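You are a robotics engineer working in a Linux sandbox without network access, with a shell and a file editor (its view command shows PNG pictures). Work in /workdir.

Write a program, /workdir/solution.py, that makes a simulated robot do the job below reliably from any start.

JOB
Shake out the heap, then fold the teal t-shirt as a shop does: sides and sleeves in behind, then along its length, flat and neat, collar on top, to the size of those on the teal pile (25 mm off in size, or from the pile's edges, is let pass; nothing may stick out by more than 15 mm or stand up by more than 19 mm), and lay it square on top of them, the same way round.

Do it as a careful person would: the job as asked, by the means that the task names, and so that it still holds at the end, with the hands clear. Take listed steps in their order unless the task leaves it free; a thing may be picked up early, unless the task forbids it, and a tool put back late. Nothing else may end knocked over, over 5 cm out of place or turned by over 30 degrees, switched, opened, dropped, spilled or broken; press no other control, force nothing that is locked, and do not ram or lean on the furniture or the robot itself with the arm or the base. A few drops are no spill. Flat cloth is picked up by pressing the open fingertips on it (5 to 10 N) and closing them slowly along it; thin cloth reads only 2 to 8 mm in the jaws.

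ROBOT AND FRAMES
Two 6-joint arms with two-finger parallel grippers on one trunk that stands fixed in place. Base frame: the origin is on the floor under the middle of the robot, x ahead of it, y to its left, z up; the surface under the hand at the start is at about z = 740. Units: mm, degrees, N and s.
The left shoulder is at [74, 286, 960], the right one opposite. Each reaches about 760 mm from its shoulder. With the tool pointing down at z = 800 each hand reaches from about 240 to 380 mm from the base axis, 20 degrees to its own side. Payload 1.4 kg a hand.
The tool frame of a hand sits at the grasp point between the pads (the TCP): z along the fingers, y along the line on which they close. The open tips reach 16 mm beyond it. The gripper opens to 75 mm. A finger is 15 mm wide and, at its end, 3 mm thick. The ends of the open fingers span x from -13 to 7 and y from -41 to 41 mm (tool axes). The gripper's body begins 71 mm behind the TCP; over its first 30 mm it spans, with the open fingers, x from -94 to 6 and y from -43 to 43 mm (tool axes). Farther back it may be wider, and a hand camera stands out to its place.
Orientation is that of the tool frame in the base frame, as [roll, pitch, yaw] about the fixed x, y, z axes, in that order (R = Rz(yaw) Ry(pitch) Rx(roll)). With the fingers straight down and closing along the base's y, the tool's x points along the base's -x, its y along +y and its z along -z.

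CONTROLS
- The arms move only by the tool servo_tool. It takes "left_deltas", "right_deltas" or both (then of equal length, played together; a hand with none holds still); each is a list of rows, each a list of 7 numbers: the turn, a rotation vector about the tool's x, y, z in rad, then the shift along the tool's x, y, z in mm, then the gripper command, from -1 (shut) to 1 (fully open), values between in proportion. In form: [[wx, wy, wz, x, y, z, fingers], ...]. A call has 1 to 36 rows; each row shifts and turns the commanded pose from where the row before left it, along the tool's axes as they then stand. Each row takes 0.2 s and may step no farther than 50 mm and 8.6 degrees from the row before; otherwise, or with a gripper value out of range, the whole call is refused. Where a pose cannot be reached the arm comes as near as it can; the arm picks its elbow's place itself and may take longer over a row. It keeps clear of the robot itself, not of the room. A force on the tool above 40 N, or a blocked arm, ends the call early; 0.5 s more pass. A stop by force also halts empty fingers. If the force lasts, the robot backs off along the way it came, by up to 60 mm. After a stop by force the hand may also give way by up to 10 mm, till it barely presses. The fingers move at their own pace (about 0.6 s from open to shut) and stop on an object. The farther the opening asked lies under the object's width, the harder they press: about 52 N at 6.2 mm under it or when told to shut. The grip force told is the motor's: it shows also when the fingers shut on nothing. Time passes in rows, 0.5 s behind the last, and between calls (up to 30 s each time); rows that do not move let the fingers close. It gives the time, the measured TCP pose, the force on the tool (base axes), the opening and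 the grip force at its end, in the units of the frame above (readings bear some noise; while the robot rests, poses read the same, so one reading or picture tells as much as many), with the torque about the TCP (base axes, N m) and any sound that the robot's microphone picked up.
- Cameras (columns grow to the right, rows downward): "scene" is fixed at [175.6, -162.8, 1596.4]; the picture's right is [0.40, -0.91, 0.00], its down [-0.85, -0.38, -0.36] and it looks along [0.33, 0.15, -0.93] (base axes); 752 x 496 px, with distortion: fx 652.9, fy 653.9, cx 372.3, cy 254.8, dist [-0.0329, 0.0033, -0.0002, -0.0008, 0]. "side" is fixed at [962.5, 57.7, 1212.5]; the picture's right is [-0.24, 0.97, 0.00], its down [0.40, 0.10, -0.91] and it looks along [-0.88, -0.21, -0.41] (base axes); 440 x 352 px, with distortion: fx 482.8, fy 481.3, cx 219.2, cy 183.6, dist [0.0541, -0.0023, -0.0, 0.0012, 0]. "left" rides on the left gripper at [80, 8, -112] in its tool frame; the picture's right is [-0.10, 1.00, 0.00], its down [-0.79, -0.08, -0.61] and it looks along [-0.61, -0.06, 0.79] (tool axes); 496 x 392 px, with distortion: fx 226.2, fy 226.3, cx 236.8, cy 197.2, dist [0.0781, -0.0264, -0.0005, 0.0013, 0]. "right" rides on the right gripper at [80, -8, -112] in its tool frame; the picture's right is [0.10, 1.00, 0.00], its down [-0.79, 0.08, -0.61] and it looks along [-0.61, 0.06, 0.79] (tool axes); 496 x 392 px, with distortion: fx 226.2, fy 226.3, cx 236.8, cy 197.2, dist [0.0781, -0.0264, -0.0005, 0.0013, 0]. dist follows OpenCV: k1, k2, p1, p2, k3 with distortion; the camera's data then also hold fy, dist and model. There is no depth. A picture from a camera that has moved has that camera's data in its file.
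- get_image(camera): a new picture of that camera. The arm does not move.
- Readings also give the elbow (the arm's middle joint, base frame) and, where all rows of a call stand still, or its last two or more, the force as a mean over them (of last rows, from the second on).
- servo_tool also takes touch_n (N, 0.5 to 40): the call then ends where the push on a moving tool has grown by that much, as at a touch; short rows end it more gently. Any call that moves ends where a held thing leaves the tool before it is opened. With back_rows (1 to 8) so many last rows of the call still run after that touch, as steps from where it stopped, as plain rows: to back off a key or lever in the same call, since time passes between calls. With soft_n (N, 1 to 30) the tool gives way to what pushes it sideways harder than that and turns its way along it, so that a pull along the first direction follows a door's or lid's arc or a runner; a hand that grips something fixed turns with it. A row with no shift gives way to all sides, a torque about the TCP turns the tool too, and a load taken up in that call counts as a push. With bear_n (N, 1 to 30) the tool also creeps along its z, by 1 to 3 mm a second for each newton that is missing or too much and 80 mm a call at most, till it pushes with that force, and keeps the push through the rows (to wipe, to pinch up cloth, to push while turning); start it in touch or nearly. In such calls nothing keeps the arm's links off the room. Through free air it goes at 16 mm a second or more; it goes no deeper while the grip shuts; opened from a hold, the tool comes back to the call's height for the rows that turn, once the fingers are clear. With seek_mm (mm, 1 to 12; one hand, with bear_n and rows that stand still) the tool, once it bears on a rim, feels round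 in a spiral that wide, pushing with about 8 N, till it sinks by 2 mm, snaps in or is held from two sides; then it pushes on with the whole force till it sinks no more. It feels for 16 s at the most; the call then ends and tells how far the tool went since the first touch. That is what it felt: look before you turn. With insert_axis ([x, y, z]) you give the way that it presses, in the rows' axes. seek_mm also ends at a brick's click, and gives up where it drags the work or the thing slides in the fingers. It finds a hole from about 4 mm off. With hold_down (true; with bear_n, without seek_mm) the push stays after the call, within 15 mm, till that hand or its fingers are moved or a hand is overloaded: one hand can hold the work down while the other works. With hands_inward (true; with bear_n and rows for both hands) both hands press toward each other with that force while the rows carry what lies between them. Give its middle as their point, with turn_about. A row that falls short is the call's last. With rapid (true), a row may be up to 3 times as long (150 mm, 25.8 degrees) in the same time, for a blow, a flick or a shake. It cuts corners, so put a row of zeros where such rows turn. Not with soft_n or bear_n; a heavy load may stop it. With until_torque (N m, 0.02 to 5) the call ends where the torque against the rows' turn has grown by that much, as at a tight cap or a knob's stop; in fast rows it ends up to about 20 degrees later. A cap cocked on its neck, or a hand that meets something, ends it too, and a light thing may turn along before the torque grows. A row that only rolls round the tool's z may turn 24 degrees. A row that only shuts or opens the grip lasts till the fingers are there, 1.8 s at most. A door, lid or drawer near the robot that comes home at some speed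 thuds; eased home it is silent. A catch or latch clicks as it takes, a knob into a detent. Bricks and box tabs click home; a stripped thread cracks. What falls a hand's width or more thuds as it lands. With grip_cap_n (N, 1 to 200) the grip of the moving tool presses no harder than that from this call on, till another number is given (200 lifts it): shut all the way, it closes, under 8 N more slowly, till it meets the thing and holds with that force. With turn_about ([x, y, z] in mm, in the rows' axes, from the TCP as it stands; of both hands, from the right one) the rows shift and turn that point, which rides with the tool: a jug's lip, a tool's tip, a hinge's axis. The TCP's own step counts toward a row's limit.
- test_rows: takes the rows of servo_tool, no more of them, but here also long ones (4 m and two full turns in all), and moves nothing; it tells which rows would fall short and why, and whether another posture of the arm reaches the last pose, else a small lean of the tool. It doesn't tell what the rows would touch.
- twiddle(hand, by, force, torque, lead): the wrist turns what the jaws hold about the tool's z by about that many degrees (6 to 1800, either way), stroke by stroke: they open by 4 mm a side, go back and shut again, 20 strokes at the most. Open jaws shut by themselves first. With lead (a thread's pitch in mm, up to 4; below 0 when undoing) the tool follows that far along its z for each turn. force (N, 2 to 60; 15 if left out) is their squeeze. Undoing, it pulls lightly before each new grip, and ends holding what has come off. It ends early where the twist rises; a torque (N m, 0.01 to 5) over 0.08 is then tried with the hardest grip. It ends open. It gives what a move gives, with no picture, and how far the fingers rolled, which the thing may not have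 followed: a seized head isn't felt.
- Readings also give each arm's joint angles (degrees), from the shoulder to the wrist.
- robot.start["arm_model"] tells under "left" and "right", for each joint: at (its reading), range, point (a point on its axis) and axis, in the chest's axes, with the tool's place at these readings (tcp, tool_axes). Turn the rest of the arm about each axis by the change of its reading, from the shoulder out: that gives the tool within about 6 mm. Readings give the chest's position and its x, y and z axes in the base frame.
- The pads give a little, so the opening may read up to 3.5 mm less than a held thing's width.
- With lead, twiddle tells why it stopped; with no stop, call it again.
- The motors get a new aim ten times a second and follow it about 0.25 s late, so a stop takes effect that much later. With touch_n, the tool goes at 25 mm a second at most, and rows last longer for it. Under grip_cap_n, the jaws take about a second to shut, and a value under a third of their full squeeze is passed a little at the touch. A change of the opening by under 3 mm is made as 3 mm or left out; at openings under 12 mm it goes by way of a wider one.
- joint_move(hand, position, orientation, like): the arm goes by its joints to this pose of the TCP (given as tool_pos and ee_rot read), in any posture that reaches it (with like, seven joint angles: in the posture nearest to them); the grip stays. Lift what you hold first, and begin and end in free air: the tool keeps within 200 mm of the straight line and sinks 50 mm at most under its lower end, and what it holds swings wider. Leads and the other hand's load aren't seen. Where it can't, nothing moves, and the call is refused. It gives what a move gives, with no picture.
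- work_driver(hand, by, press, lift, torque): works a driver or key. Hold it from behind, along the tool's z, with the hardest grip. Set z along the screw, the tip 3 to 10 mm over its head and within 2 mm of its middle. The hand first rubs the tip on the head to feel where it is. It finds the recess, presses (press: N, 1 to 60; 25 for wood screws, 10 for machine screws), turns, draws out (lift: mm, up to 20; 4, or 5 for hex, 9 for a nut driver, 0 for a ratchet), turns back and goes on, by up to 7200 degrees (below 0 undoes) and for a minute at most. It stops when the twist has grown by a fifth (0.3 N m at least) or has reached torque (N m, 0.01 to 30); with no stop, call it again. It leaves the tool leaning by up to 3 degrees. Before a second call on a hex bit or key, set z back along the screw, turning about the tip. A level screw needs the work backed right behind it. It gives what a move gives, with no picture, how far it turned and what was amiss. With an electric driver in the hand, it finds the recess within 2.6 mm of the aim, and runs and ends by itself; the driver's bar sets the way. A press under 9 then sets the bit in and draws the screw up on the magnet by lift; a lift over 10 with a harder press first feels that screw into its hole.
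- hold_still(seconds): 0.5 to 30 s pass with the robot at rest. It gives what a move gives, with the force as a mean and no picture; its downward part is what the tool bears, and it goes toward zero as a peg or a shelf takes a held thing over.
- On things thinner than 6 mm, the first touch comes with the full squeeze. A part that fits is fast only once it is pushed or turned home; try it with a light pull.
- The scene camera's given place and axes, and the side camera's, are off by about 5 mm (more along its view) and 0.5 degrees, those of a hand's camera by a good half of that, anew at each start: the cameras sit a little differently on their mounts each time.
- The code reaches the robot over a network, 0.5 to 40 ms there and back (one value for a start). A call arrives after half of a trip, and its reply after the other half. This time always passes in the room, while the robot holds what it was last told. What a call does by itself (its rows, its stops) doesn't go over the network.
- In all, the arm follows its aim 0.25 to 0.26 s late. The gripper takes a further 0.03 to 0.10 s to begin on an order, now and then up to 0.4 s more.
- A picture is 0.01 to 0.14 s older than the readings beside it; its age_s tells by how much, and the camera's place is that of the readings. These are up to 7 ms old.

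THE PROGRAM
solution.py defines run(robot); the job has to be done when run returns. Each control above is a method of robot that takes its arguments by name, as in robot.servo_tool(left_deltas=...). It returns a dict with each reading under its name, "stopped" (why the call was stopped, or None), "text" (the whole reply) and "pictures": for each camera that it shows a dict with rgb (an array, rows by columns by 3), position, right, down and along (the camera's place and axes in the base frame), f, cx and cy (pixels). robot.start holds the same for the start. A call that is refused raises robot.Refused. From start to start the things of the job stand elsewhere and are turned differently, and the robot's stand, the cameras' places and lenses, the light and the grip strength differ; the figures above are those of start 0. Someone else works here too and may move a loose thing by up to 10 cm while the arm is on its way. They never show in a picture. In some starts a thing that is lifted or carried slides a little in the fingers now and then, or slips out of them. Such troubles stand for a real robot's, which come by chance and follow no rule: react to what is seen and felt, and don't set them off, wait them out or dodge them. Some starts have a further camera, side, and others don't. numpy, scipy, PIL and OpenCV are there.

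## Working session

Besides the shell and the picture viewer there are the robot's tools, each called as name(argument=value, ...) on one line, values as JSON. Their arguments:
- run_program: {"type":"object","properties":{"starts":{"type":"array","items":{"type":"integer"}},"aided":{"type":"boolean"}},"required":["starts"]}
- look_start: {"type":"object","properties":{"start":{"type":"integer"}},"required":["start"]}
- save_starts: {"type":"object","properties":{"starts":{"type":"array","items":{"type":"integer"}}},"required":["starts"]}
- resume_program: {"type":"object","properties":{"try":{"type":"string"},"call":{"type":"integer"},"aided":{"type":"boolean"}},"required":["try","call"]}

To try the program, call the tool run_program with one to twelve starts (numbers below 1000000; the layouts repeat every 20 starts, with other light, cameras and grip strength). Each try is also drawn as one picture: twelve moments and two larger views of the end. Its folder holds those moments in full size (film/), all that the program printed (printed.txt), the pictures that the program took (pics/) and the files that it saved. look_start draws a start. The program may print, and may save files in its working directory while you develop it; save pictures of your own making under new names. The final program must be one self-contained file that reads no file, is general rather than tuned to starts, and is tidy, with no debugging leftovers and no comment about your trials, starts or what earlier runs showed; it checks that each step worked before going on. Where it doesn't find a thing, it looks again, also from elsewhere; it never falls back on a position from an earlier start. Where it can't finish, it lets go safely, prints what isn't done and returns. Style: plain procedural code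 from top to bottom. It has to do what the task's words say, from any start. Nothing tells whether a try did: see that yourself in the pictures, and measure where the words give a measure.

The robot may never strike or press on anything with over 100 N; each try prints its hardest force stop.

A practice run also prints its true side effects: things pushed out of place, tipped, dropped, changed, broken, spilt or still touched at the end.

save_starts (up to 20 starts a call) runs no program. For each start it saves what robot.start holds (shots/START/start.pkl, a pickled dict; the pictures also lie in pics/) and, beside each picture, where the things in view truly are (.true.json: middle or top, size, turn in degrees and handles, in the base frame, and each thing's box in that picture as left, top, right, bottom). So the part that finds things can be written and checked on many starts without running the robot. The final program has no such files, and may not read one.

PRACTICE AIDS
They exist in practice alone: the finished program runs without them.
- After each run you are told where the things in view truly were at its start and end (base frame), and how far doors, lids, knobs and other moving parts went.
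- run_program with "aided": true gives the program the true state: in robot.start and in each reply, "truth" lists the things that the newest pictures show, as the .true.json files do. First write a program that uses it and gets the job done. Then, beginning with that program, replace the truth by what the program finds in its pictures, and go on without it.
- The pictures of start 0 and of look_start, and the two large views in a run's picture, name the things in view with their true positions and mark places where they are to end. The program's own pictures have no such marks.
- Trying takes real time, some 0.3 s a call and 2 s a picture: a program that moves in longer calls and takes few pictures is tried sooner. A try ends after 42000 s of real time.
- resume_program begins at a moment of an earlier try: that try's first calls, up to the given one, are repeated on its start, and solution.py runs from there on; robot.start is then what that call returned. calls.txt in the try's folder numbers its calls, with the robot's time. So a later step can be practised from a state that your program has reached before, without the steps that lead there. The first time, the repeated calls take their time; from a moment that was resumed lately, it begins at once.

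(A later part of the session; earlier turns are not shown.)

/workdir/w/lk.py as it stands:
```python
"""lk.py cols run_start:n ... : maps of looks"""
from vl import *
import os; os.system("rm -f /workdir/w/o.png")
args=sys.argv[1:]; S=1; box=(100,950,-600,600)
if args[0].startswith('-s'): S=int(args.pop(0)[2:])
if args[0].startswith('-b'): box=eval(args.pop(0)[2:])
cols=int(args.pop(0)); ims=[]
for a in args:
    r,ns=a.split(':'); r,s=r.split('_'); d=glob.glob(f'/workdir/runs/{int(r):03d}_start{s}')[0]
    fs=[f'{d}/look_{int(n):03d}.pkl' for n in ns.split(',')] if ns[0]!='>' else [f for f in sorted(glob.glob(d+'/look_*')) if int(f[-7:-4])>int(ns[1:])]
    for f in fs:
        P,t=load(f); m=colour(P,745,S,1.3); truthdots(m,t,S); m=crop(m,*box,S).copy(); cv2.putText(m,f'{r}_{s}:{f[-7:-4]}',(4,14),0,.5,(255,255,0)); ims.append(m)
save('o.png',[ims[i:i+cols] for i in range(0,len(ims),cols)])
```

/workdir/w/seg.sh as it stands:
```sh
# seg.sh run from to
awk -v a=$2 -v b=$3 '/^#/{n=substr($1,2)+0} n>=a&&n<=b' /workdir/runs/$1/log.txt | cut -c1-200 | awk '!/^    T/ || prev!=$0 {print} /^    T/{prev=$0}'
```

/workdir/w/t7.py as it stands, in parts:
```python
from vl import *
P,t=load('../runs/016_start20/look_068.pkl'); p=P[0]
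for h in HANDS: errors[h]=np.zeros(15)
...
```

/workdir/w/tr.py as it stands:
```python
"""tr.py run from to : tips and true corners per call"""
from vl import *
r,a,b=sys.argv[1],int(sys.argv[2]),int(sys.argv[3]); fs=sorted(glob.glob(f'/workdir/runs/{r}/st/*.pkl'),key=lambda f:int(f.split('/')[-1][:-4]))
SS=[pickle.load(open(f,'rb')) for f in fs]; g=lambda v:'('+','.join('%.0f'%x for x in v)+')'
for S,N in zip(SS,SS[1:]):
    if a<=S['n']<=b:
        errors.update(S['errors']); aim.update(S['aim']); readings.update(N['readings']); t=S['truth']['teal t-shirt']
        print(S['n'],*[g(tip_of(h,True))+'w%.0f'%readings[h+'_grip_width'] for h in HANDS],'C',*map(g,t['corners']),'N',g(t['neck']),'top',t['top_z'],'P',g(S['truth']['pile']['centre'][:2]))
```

View /workdir/w/o.png

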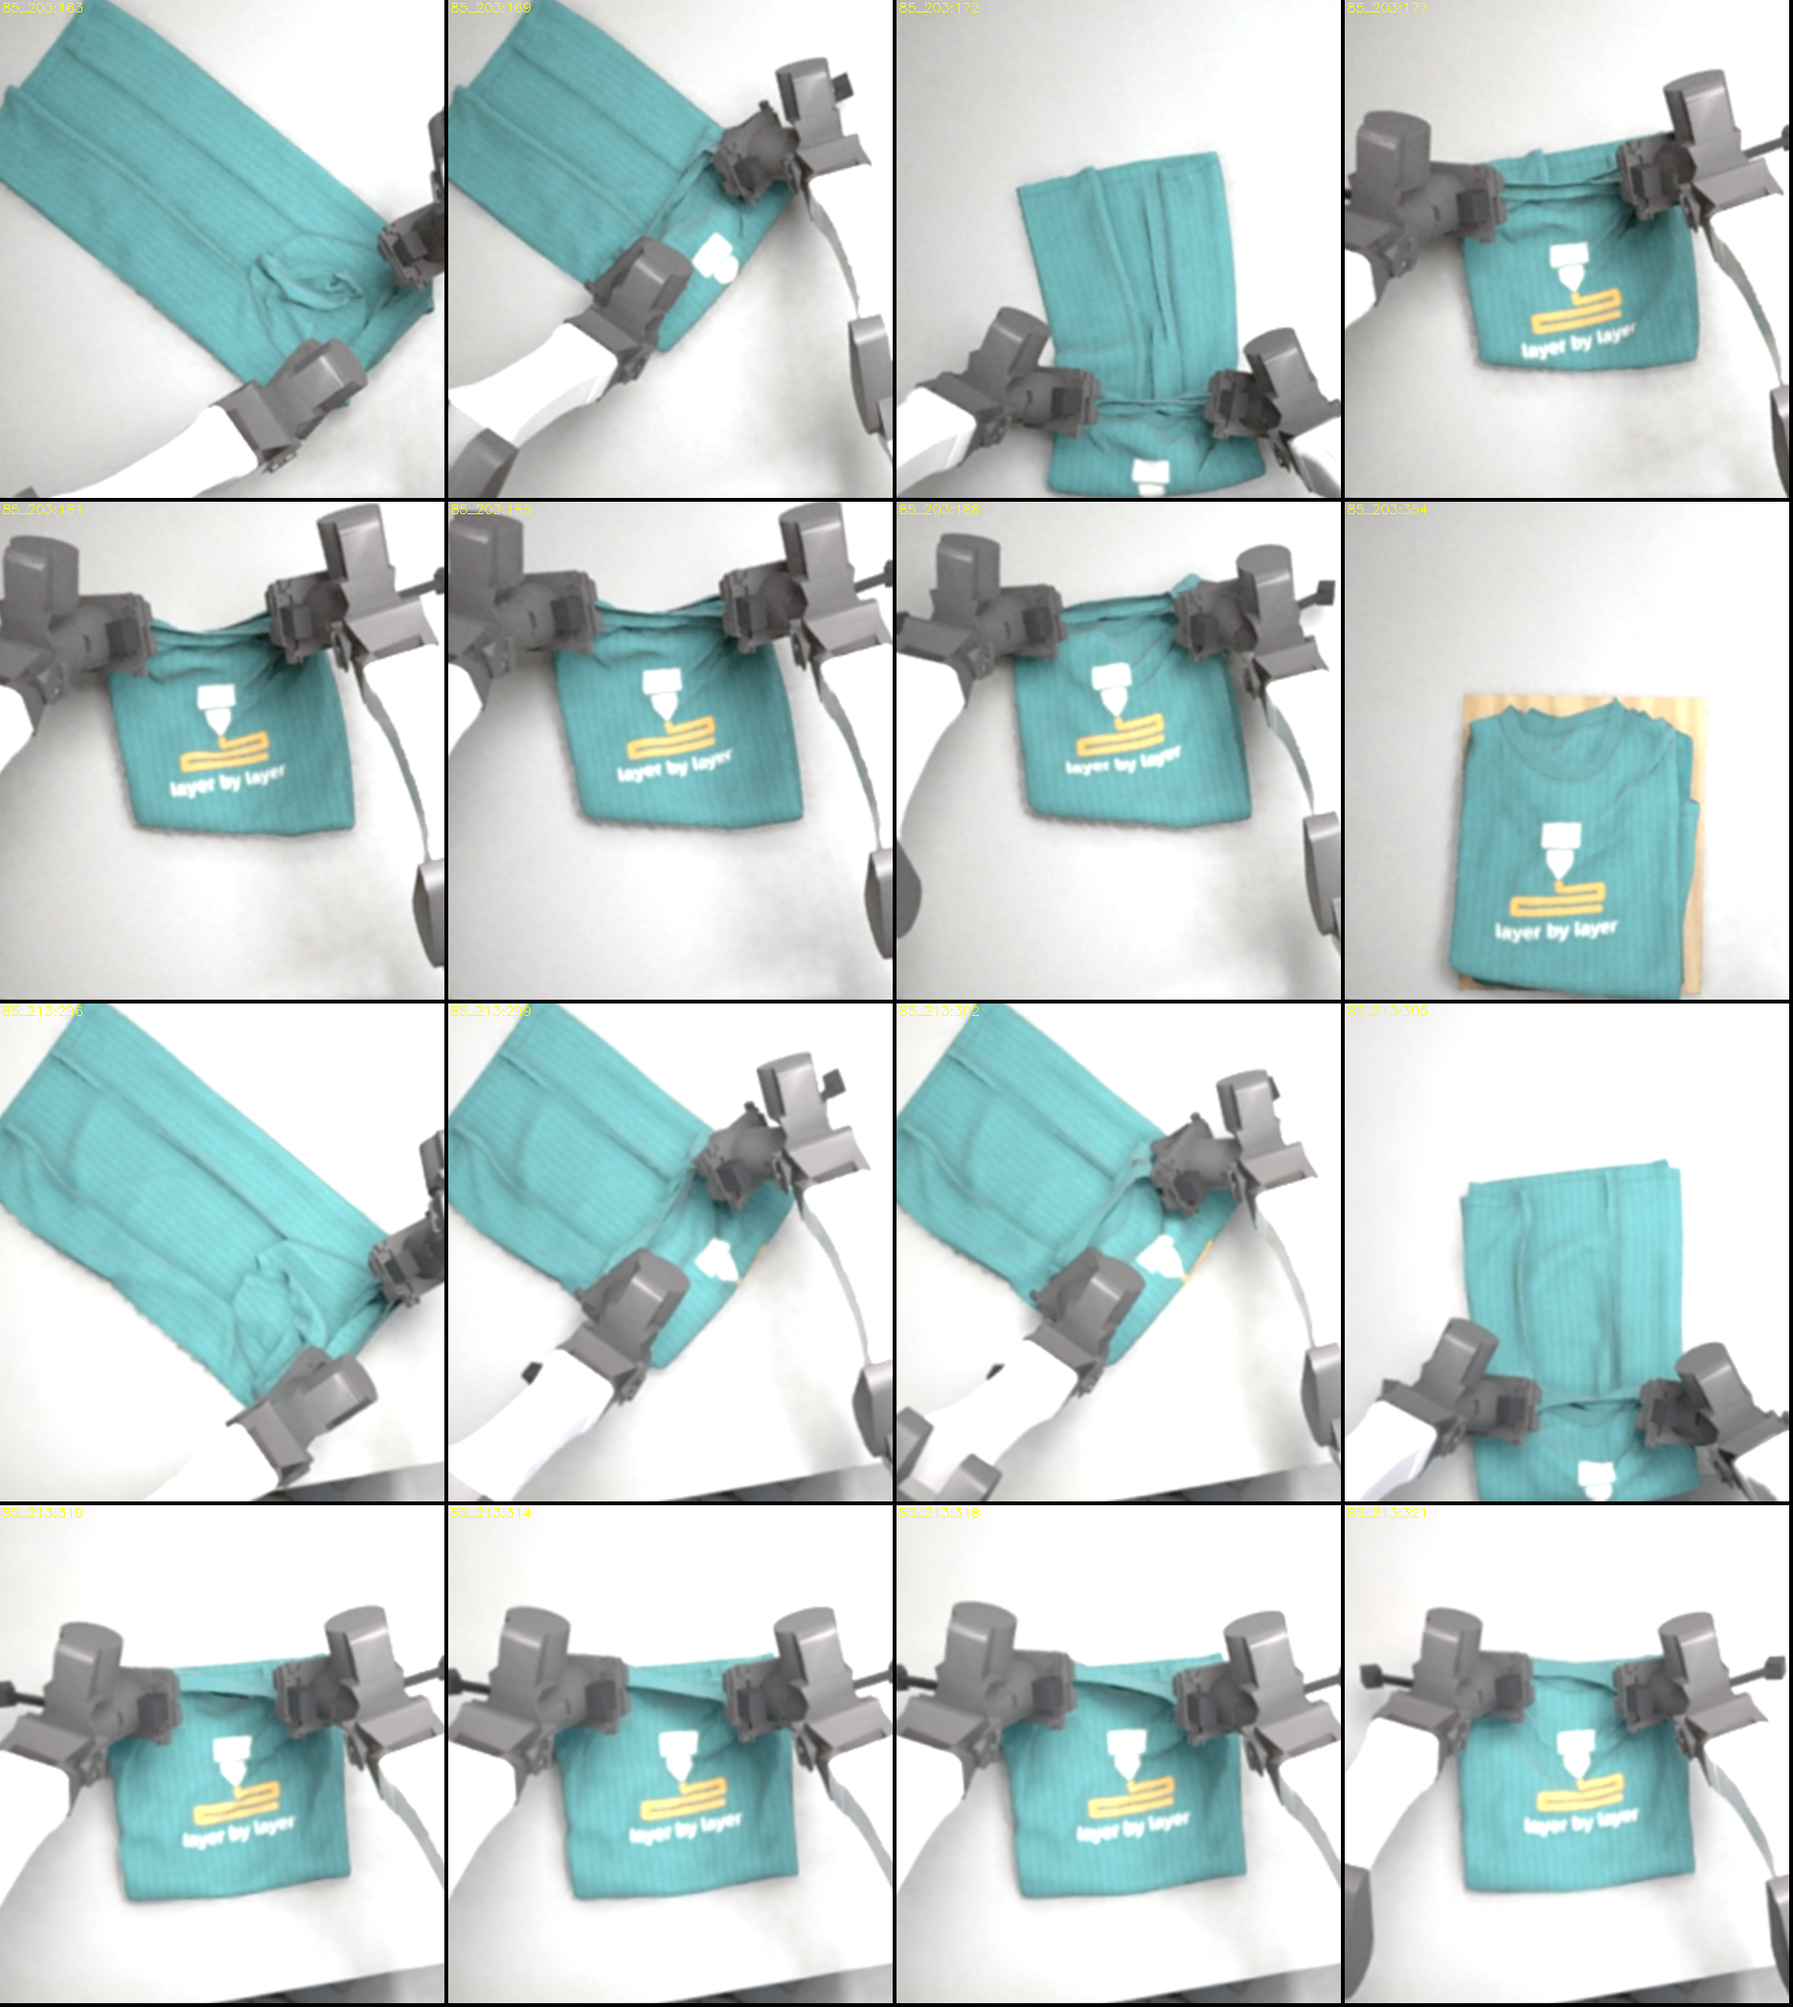

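```bash
cd /workdir; for a in "085_start203 156 192" "085_start213 290 325" "084_start199 172 208" "084_start180 158 194"; do echo $a; sh w/seg.sh $a | grep '^#' | cut -c1-150; done; cd w; python3 tr.py 085_start203 158 176 | cut -c1-60;  python3 tr.py 085_start213 290 308 | cut -c1-60
```

```text
085_start203 156 192
#156 2r 225.6s 8R  |l 272,-125,834 e3,-7,10 F-1,1,1 w44.6 |r 452,-290,829 e-0,-6,6 F-3,2,-0 w45.0
#157 3r 226.5s 2  |l 273,-124,784 e4,-6,12 F-2,2,1 w44.6 |r 457,-288,779 e5,-4,9 F-1,-0,1 w45.0
#158 13r 227.6s 3  |l 274,-124,766 e11,-16,29 F-1,-0,9 w44.6 |r 455,-286,757 e11,-4,16 F1,-1,7 w44.6
#159 10r 228.4s 1  |l 274,-125,766 e12,-17,29 F-1,-1,9 w44.6 |r 455,-286,756 e13,-4,20 F0,-0,9 w44.6
#160 18r 229.7s 1  |l 279,-125,767 e16,-17,30 F0,1,8 w2.2 |r 463,-282,757 e21,-0,20 F0,0,7 w4.0
#161 21r 231.4s 5  |l 327,-76,808 e1,-4,3 F-0,1,-0 w2.2 |r 509,-233,813 e-1,-3,9 F-6,-1,0 w3.7
#164 41r 234.2s 10  |l 477,99,810 e-2,-4,6 F-2,2,0 w2.2 |r 672,-53,808 e2,-4,10 F-4,-0,1 w3.4
#167 26r 235.5s 3  |l 488,98,768 e10,-4,22 F-3,1,4 w2.2 |r 678,-48,762 e7,2,22 F-2,-0,3 w3.4
#170 106r 240.9s 23  |l 332,86,770 e13,-18,21 F-2,-0,4 w2.2 |r 331,-136,760 e25,7,15 F3,-2,3 w3.1
#173 15r 242.0s 2  |l 334,84,780 e2,-3,10 F-2,1,1 w2.2 |r 334,-137,767 e3,-0,7 F-2,-1,2 w3.1
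#175 55r 245.6s 13  |l 583,138,864 e-3,-3,7 F0,-1,0 w2.2 |r 618,-103,858 e-3,1,6 F-4,-0,-0 w3.1
#179 20r 247.1s 3  |l 648,146,878 e-2,-3,6 F-6,0,-1 w2.2 |r 678,-95,874 e-2,1,8 F-5,-1,-1 w3.1
#183 17r 248.2s 1  |l 671,150,878 e-3,-2,7 F-0,-0,-1 w2.2 |r 698,-94,868 e-5,-1,3 F-8,-2,-0 w3.1
#186 19r 249.7s 4  |l 699,151,786 e-4,-1,8 F-7,2,1 w2.2 |r 731,-85,783 e0,1,13 F4,2,-1 w3.1
#190 22r 251.6s 1  |l 700,150,786 e-3,-2,8 F-0,1,0 w41.2 |r 731,-85,780 e-0,1,11 F-3,0,1 w41.2
#191 18r 253.2s 5  |l 704,153,946 e1,-0,-4 F5,-2,1 w41.2 |r 731,-87,930 e-1,-1,-11 F5,2,-1 w41.2
#192 5r 255.6s 9R  |l 335,257,1119 e1,-4,8 F2,-1,2 w41.2 |r 342,-300,1117 e5,0,6 F-0,1,0 w41.2
085_start213 290 325
#290 3r 417.5s 8R  |l 284,-117,830 e3,-5,9 F-1,3,-0 w45.4 |r 445,-280,831 e1,-4,6 F0,-0,1 w45.4
#291 4r 418.4s 2  |l 282,-116,779 e1,-4,10 F0,0,1 w45.4 |r 447,-280,782 e2,-4,9 F1,-0,0 w45.4
#292 13r 419.5s 3  |l 286,-119,763 e9,-16,27 F-1,-2,9 w45.4 |r 447,-277,758 e9,-4,15 F1,0,7 w45.0
#293 74r 425.1s 1  |l 291,-118,763 e14,-15,27 F1,-1,5 w2.2 |r 453,-275,758 e15,-2,15 F0,0,5 w4.0
#294 25r 426.6s 5  |l 338,-67,805 e2,-2,2 F2,-3,1 w1.8 |r 502,-214,815 e-3,-2,7 F-4,-2,-0 w4.0
#297 49r 429.5s 10  |l 482,109,815 e0,-3,9 F-3,1,0 w1.8 |r 656,-34,818 e0,-4,7 F4,1,1 w4.0
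#300 30r 430.8s 3  |l 488,109,770 e7,-3,21 F-3,4,5 w1.8 |r 663,-28,774 e5,3,22 F-4,-2,1 w4.0
#303 142r 436.2s 23  |l 336,100,764 e11,-15,18 F-2,-1,2 w1.8 |r 324,-107,766 e21,7,18 F3,-2,4 w3.6
#306 19r 437.2s 2  |l 337,99,771 e1,-1,7 F-1,1,1 w1.8 |r 326,-108,774 e2,-1,7 F-2,0,1 w3.6
#308 73r 440.7s 14  |l 600,126,861 e-5,-3,7 F-5,1,-1 w1.8 |r 606,-94,868 e-5,2,7 F-5,-1,-1 w3.6
#312 16r 441.6s 1  |l 609,124,876 e-3,-5,7 F-2,-0,-1 w1.8 |r 601,-96,870 e-3,1,-5 F4,1,-1 w3.6
#316 16r 442.6s 1  |l 614,127,874 e-4,-3,5 F-4,1,-1 w1.8 |r 596,-97,873 e-2,0,-3 F4,1,-1 w3.6
#319 28r 444.0s 4  |l 642,126,783 e-4,-2,7 F-0,-0,1 w1.8 |r 629,-90,793 e-0,1,9 F-5,-1,1 w3.6
#323 16r 445.1s 1  |l 645,126,784 e-2,-2,8 F-3,1,0 w40.7 |r 631,-90,793 e1,1,10 F-2,-0,0 w41.8
#324 22r 446.6s 5  |l 655,125,970 e6,-2,21 F-3,1,1 w40.7 |r 628,-93,959 e-0,-2,2 F-6,-2,-3 w41.8
#325 7r 449.0s 9R  |l 338,254,1116 e4,-8,5 F2,1,2 w40.7 |r 342,-300,1116 e5,0,5 F2,1,2 w41.8
084_start199 172 208
#172 2r 245.3s 7R  |l 260,-154,836 e-5,-4,13 F-1,-0,1 w44.5 |r 466,-296,836 e2,-3,10 F0,-0,0 w45.1
#173 4r 246.2s 2  |l 263,-151,782 e-3,-1,10 F-2,4,1 w44.5 |r 467,-296,786 e4,-3,12 F-0,-1,2 w45.1
#174 14r 247.3s 3  |l 268,-154,762 e3,-11,25 F0,-1,10 w44.5 |r 466,-294,759 e9,-3,15 F-0,-1,6 w45.1
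#175 12r 248.1s 1  |l 268,-154,762 e3,-10,24 F-1,-2,8 w44.5 |r 466,-294,758 e13,-3,21 F1,0,9 w45.1
#176 26r 249.6s 1  |l 274,-153,762 e9,-10,25 F1,0,6 w1.9 |r 476,-292,759 e23,-1,22 F0,0,8 w3.4
#177 25r 251.2s 5  |l 318,-97,805 e-1,-2,0 F2,-4,-1 w1.9 |r 517,-243,817 e2,-1,8 F-6,-0,-0 w3.3
#180 43r 253.8s 10  |l 464,86,811 e-0,-3,8 F-2,1,0 w1.9 |r 658,-61,823 e-2,-7,7 F-7,-2,0 w3.3
#183 21r 255.0s 3  |l 470,88,762 e6,0,17 F-2,1,5 w1.9 |r 665,-52,779 e5,2,21 F-6,-2,2 w3.3
#186 102r 260.3s 22  |l 339,97,766 e10,-16,17 F-4,-1,5 w1.8 |r 331,-124,767 e21,6,15 F2,-0,2 w3.1
#189 17r 261.3s 2  |l 339,96,772 e0,-0,7 F-2,1,1 w1.8 |r 334,-125,774 e3,-1,7 F-2,-1,1 w3.1
#191 52r 264.9s 14  |l 599,132,864 e-4,-2,6 F-4,1,-0 w1.8 |r 615,-105,874 e-4,4,7 F-5,-1,0 w3.1
#195 15r 266.0s 2  |l 638,137,880 e-4,-1,7 F-6,2,-0 w1.8 |r 655,-105,891 e-3,1,8 F-6,-1,-1 w3.1
#199 11r 266.9s 1  |l 645,137,878 e-4,-1,5 F-4,0,-0 w1.8 |r 660,-104,889 e-4,2,7 F-4,-1,-1 w3.1
#202 20r 268.4s 4  |l 675,138,785 e-4,1,5 F-5,1,0 w1.8 |r 693,-97,798 e-2,2,8 F-6,-1,1 w3.1
#206 14r 269.5s 1  |l 677,137,789 e-2,-0,9 F-2,0,1 w40.8 |r 694,-96,801 e-1,3,11 F-3,-1,0 w41.2
#207 21r 271.4s 5  |l 680,135,949 e2,-2,-4 F6,-1,1 w40.8 |r 691,-98,959 e-0,3,-4 F1,-0,0 w41.2
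#208 3r 273.7s 9R  |l 337,257,1117 e3,-4,5 F2,-1,3 w40.8 |r 342,-296,1116 e5,4,5 F3,-0,3 w41.2
084_start180 158 194
#158 4r 223.3s 8R  |l 269,-177,833 e2,-6,11 F2,-2,0 w44.7 |r 458,-331,836 e3,-1,13 F-2,0,1 w45.2
#159 4r 224.2s 2  |l 270,-175,781 e3,-5,11 F1,-3,0 w44.7 |r 457,-332,783 e3,-1,12 F-1,1,1 w45.2
#160 14r 225.4s 3  |l 271,-177,766 e10,-17,32 F0,-1,10 w44.7 |r 456,-331,756 e8,-2,16 F0,-0,5 w45.1
#161 11r 226.1s 1  |l 271,-177,766 e9,-15,29 F-0,1,9 w44.7 |r 456,-331,756 e11,-2,21 F2,-0,10 w45.1
#162 74r 231.7s 1  |l 275,-177,766 e13,-15,29 F1,1,8 w2.0 |r 466,-329,756 e20,-0,21 F1,1,6 w5.7
#163 27r 233.4s 5R  |l 319,-126,804 e2,-4,-0 F-1,0,-1 w2.0 |r 508,-278,812 e-1,-0,8 F2,-0,1 w3.6
#166 45r 236.2s 10  |l 469,52,813 e1,-6,7 F-1,1,1 w2.0 |r 656,-100,801 e-6,-3,0 F2,0,-0 w3.6
#169 22r 237.5s 3  |l 478,50,771 e10,-7,23 F-3,1,7 w2.0 |r 667,-94,764 e4,3,21 F-6,-0,3 w3.6
#172 86r 242.2s 20  |l 376,104,767 e12,-17,19 F-2,-1,5 w2.0 |r 372,-125,763 e27,6,18 F1,-2,6 w3.6
#175 15r 243.2s 2  |l 379,103,778 e4,-2,10 F-3,0,1 w2.0 |r 375,-125,770 e3,-0,7 F-2,-1,1 w3.6
#177 54r 247.0s 14  |l 656,110,863 e-3,-3,7 F1,0,-0 w2.0 |r 645,-134,859 e-4,4,6 F2,1,-0 w3.5
#181 18r 248.4s 3  |l 709,109,877 e-3,-3,7 F-8,2,-0 w2.0 |r 696,-136,871 e-7,4,5 F1,1,-0 w3.5
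#185 15r 249.6s 1  |l 727,109,877 e-2,-4,8 F2,-1,-0 w2.0 |r 715,-137,870 e-6,3,5 F-5,-0,-1 w3.5
#188 21r 251.1s 4  |l 756,105,784 e-2,-4,9 F-9,2,2 w2.0 |r 750,-136,783 e-1,1,13 F-0,1,1 w3.6
#192 23r 252.8s 1  |l 756,103,789 e-1,-6,14 F1,0,0 w40.9 |r 749,-137,782 e-1,1,12 F-2,-0,0 w41.6
#193 22r 254.4s 5  |l 758,108,942 e1,-1,-5 F-3,1,-2 w40.9 |r 749,-140,936 e-1,-2,-6 F1,0,-1 w41.6
#194 7r 257.0s 10R  |l 337,260,1118 e2,-1,7 F2,-0,3 w40.9 |r 341,-300,1116 e4,0,5 F-2,0,-2 w41.6
158 (280,-130,753)w45 (455,-281,744)w45 C (656,370,743) (260
159 (281,-131,753)w45 (455,-281,744)w45 C (656,370,743) (261
160 (286,-130,753)w2 (464,-276,745)w4 C (660,372,742) (271,-
161 (333,-79,795)w2 (507,-228,801)w4 C (660,372,742) (310,-7
164 (487,99,800)w2 (673,-42,804)w3 C (660,372,742) (391,35,7
167 (499,99,758)w2 (678,-36,759)w3 C (660,372,742) (395,41,7
170 (335,78,756)w2 (331,-126,751)w3 C (610,168,743) (216,117
173 (336,76,766)w2 (334,-127,757)w3 C (610,168,743) (216,117
175 (590,131,852)w2 (622,-94,851)w3 C (639,169,742) (383,142
290 (281,-123,819)w45 (444,-276,816)w45 C (647,368,752) (266
291 (280,-123,768)w45 (445,-277,767)w45 C (647,368,752) (266
292 (285,-126,752)w45 (445,-274,744)w45 C (647,368,752) (272
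293 (289,-125,752)w2 (452,-272,743)w4 C (653,368,752) (266,-
294 (336,-72,794)w2 (501,-211,799)w4 C (628,366,746) (307,-5
297 (488,110,803)w2 (662,-24,801)w4 C (628,366,746) (375,37,
300 (495,110,758)w2 (667,-17,758)w4 C (628,366,746) (378,39,
303 (332,95,753)w2 (328,-101,753)w4 C (195,132,760) (229,-14
306 (333,94,761)w2 (329,-103,760)w4 C (194,133,759) (228,-14
308 (602,124,852)w2 (615,-89,852)w4 C (339,153,756) (368,-13
```

```bash
cd /workdir; for r in 080_start156 083_start165 083_start177 084_start180 084_start199 085_start203 085_start213; do echo -n "$r: "; grep -A1 "^MARK" runs/$r/log.txt | awk '/^MARK/{n=$2} /top/{printf "%s %s, ", n, $NF-740}' | sed 's/.*take_one_side/side/'; echo; done; cat w/hm.py; ls runs/085_start2*/snap_*side* | head -3; grep -l "scan" runs/*/solution.py | tail -12
```

```text
080_start156: side 33, fold_sides 38, late 38, swing_round 37, fold_length 44, push_away 44, stack 83, scan2 83, 
083_start165: side 48, fold_sides 53, late 53, swing_round 47, fold_length 51, push_away 51, stack 85, scan2 85, put_board_back 85, 
083_start177: side 44, fold_sides 44, late 44, swing_round 45, fold_length 115, make_room 115, take_heap 114, 
084_start180: side 38, fold_second_side 48, late 48, swing_round 46, fold_length 42, push_away 42, 
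084_start199: side 32, fold_second_side 40, late 40, swing_round 40, fold_length 48, push_away 46, make_room 46, take_heap 44, 
085_start203: side 40, fold_second_side 42, late 42, swing_round 43, fold_length 51, push_away 43, stack 88, check_pile 88, scan2 88, put_board_back 92, 
085_start213: side 44, fold_second_side 50, late 50, swing_round 48, fold_length 44, push_away 44, 
"""hm.py run_start:n,... : height maps"""
from vl import *
def heights(P,base=740,top=66,res=1.25):
    f=chart(P,'teal',base+15); 
    if base<760: f=np.where(inside(MAP_XY,world['board'],BOARD_SIZE,-25),0,f)
    l,n=ndimage.label(f>.5); m=l==1+np.bincount(l.ravel())[1:].argmax(); pts=MAP_XY[m]; lo,hi=pts.min(0)-15,pts.max(0)+15
    G=np.moveaxis(np.mgrid[lo[0]:hi[0]:res,lo[1]:hi[1]:res],0,-1); mask=on_map(m,G)>.5
    for p in P:
        g=np.log(p['rgb'][...,1:].astype(np.float32).mean(2)+8); p['g']=g
    zs=np.arange(0,top,1.5); C=[]
    B=lambda a,s:cv2.GaussianBlur(a,(0,0),s)
    for z in zs:
        V=[]
        for p in P:
            v=in_picture(p,'g',G,base+z); ok=np.isfinite(v); w=(ok&(np.nan_to_num(in_picture(p,'teal',G,base+z))>.8)).astype(np.float32); w=cv2.erode(w,np.ones((3,3))); v=np.nan_to_num(v)*w
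            v=(B(v,.8)/(B(w,.8)+1e-6)-B(v,5)/(B(w,5)+1e-6))*w; V.append((v/np.sqrt(B(v*v,4)+2e-5),w))
        s=sum(B(a*b,4) for i,(a,_) in enumerate(V) for b,_ in V[:i]); w=sum(B(a*b,4) for i,(_,a) in enumerate(V) for _,b in V[:i])
        C.append(1-s/(w+.3))
    C=np.array(C).transpose(1,2,0); C[~mask]=np.minimum(zs/30,1)*.3; T=0
    pen=np.minimum(.03*np.abs(np.subtract.outer(zs,zs)/1.5)**2+.12*(1-np.eye(len(zs))),5).astype(np.float32)*3
    for k in range(4):
        A=np.rot90(C,k).copy()
        for i in range(1,len(A)): m_=(A[i-1][:,None,:]+pen).min(2); A[i]+=m_-m_.min(1,keepdims=True)
        T=T+np.rot90(A,-k)
    H=ndimage.median_filter(zs[T.argmin(2)],7); return G,H*mask,mask
def show(G,H,mask,label):
    im=cv2.applyColorMap((H/60*255).clip(0,255).astype(np.uint8),cv2.COLORMAP_TURBO); im[~mask]=0; im=cv2.resize(im[::-1,::-1],None,fx=1.5,fy=1.5); h=H[::-1,::-1]
    for i in range(20,h.shape[0],24):
        for j in range(20,h.shape[1],24):
            if h[i,j]: cv2.putText(im,'%d'%h[i,j],(int(j*1.5)-7,int(i*1.5)+4),0,.35,(0,0,0))
    cv2.putText(im,label,(4,12),0,.45,(255,255,255)); return im
if __name__=='__main__':
    ims=[]; base=740
    for a in sys.argv[1:]:
        if a.isdigit(): base=int(a); continue
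        r,ns=a.split(':'); r,s=r.split('_')
        for n in ns.split(','):
            P,t=load(f'/workdir/runs/{int(r):03d}_start{s}/look_{int(n):03d}.pkl'); G,H,m=heights(P,base)
            ims.append(show(G,H,m,f"{r}_{s}:{n} true {t['teal t-shirt']['top_z']-base:.0f} med {np.median(H[m]):.0f} p99 {np.percentile(H[m],99):.0f}"))
    h=max(i.shape[0] for i in ims); cv2.imwrite('/workdir/w/o3.png',np.hstack([np.pad(i,((0,h-i.shape[0]),(0,4),(0,0))) for i in ims]))
runs/085_start203/snap_090_side.png
runs/085_start203/snap_097_side.png
runs/085_start203/snap_110_side.png
runs/079_start133/solution.py
runs/079_start144/solution.py
runs/080_start148/solution.py
runs/080_start156/solution.py
runs/081_start159/solution.py
runs/081_start160/solution.py
runs/083_start165/solution.py
runs/083_start177/solution.py
runs/084_start180/solution.py
runs/084_start199/solution.py
runs/085_start203/solution.py
runs/085_start213/solution.py
```

```bash
cd /workdir/w; ls ../runs/080_start156/look_* ../runs/083_start165/look_* | tr '\n' ' ' | sed 's/..\/runs\///g'; time python3 hm.py 787 85_203:362 83_165:356 740 84_180:201 84_199:215 85_213:332
```

```text
080_start156/look_009.pkl 080_start156/look_034.pkl 080_start156/look_041.pkl 080_start156/look_054.pkl 080_start156/look_076.pkl 080_start156/look_100.pkl 080_start156/look_122.pkl 080_start156/look_139.pkl 080_start156/look_154.pkl 080_start156/look_172.pkl 080_start156/look_191.pkl 080_start156/look_233.pkl 080_start156/look_245.pkl 080_start156/look_257.pkl 080_start156/look_269.pkl 080_start156/look_276.pkl 080_start156/look_327.pkl 083_start165/look_011.pkl 083_start165/look_036.pkl 083_start165/look_043.pkl 083_start165/look_056.pkl 083_start165/look_078.pkl 083_start165/look_102.pkl 083_start165/look_124.pkl 083_start165/look_140.pkl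 083_start165/look_155.pkl 083_start165/look_174.pkl 083_start165/look_198.pkl 083_start165/look_240.pkl 083_start165/look_252.pkl 083_start165/look_264.pkl 083_start165/look_276.pkl 083_start165/look_283.pkl 083_start165/look_343.pkl 083_start165/look_356.pkl 083_start165/look_368.pkl 083_start165/look_380.pkl 
real	0m16.199s
user	0m16.247s
sys	0m0.321s
```

View /workdir/w/o3.png

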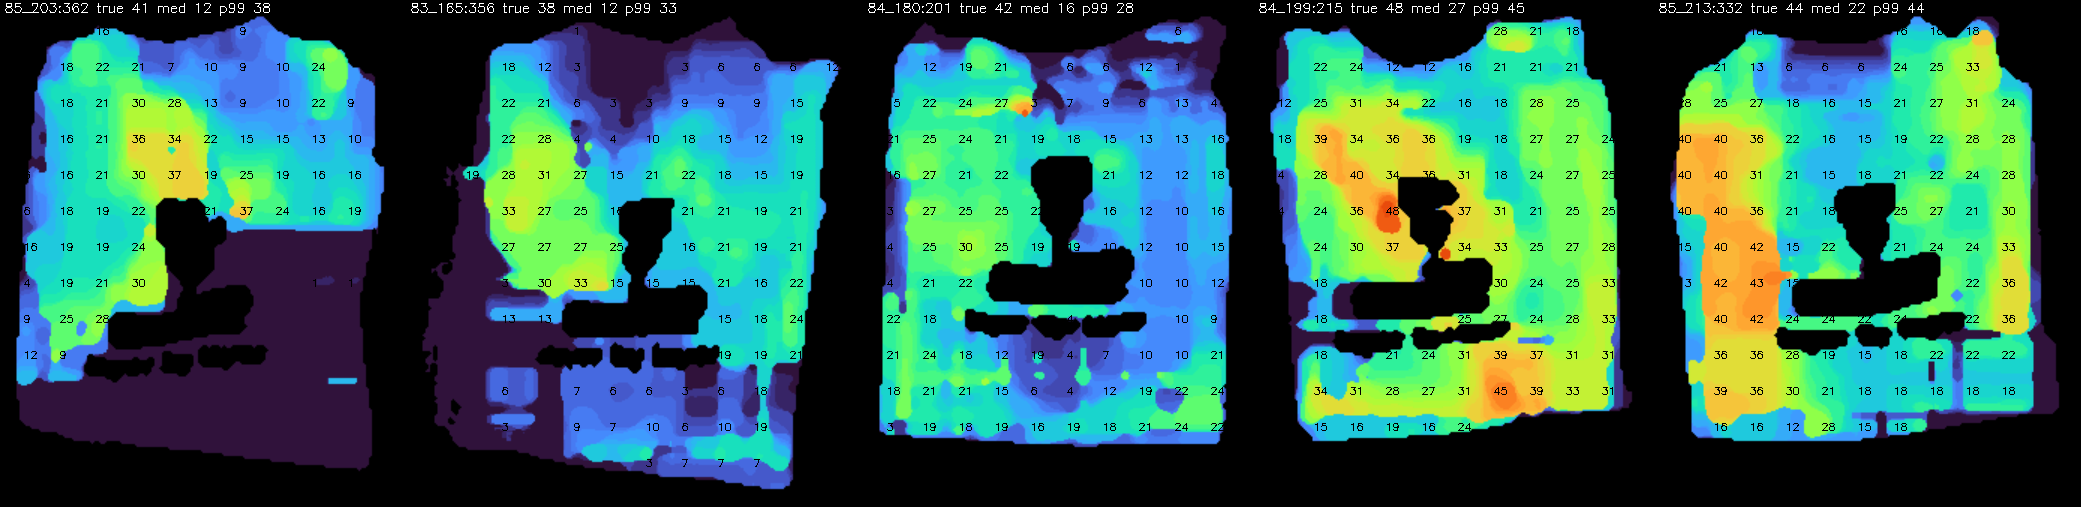

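```bash
cd /workdir/w; python3 lk.py -s2 -b250,900,-420,330 4 '85_203:123,140' '84_199:139,156' '84_180:126,142' '85_213:257,274' '83_165:124,140' '80_156:122,139'
```

```text
(no output)
```

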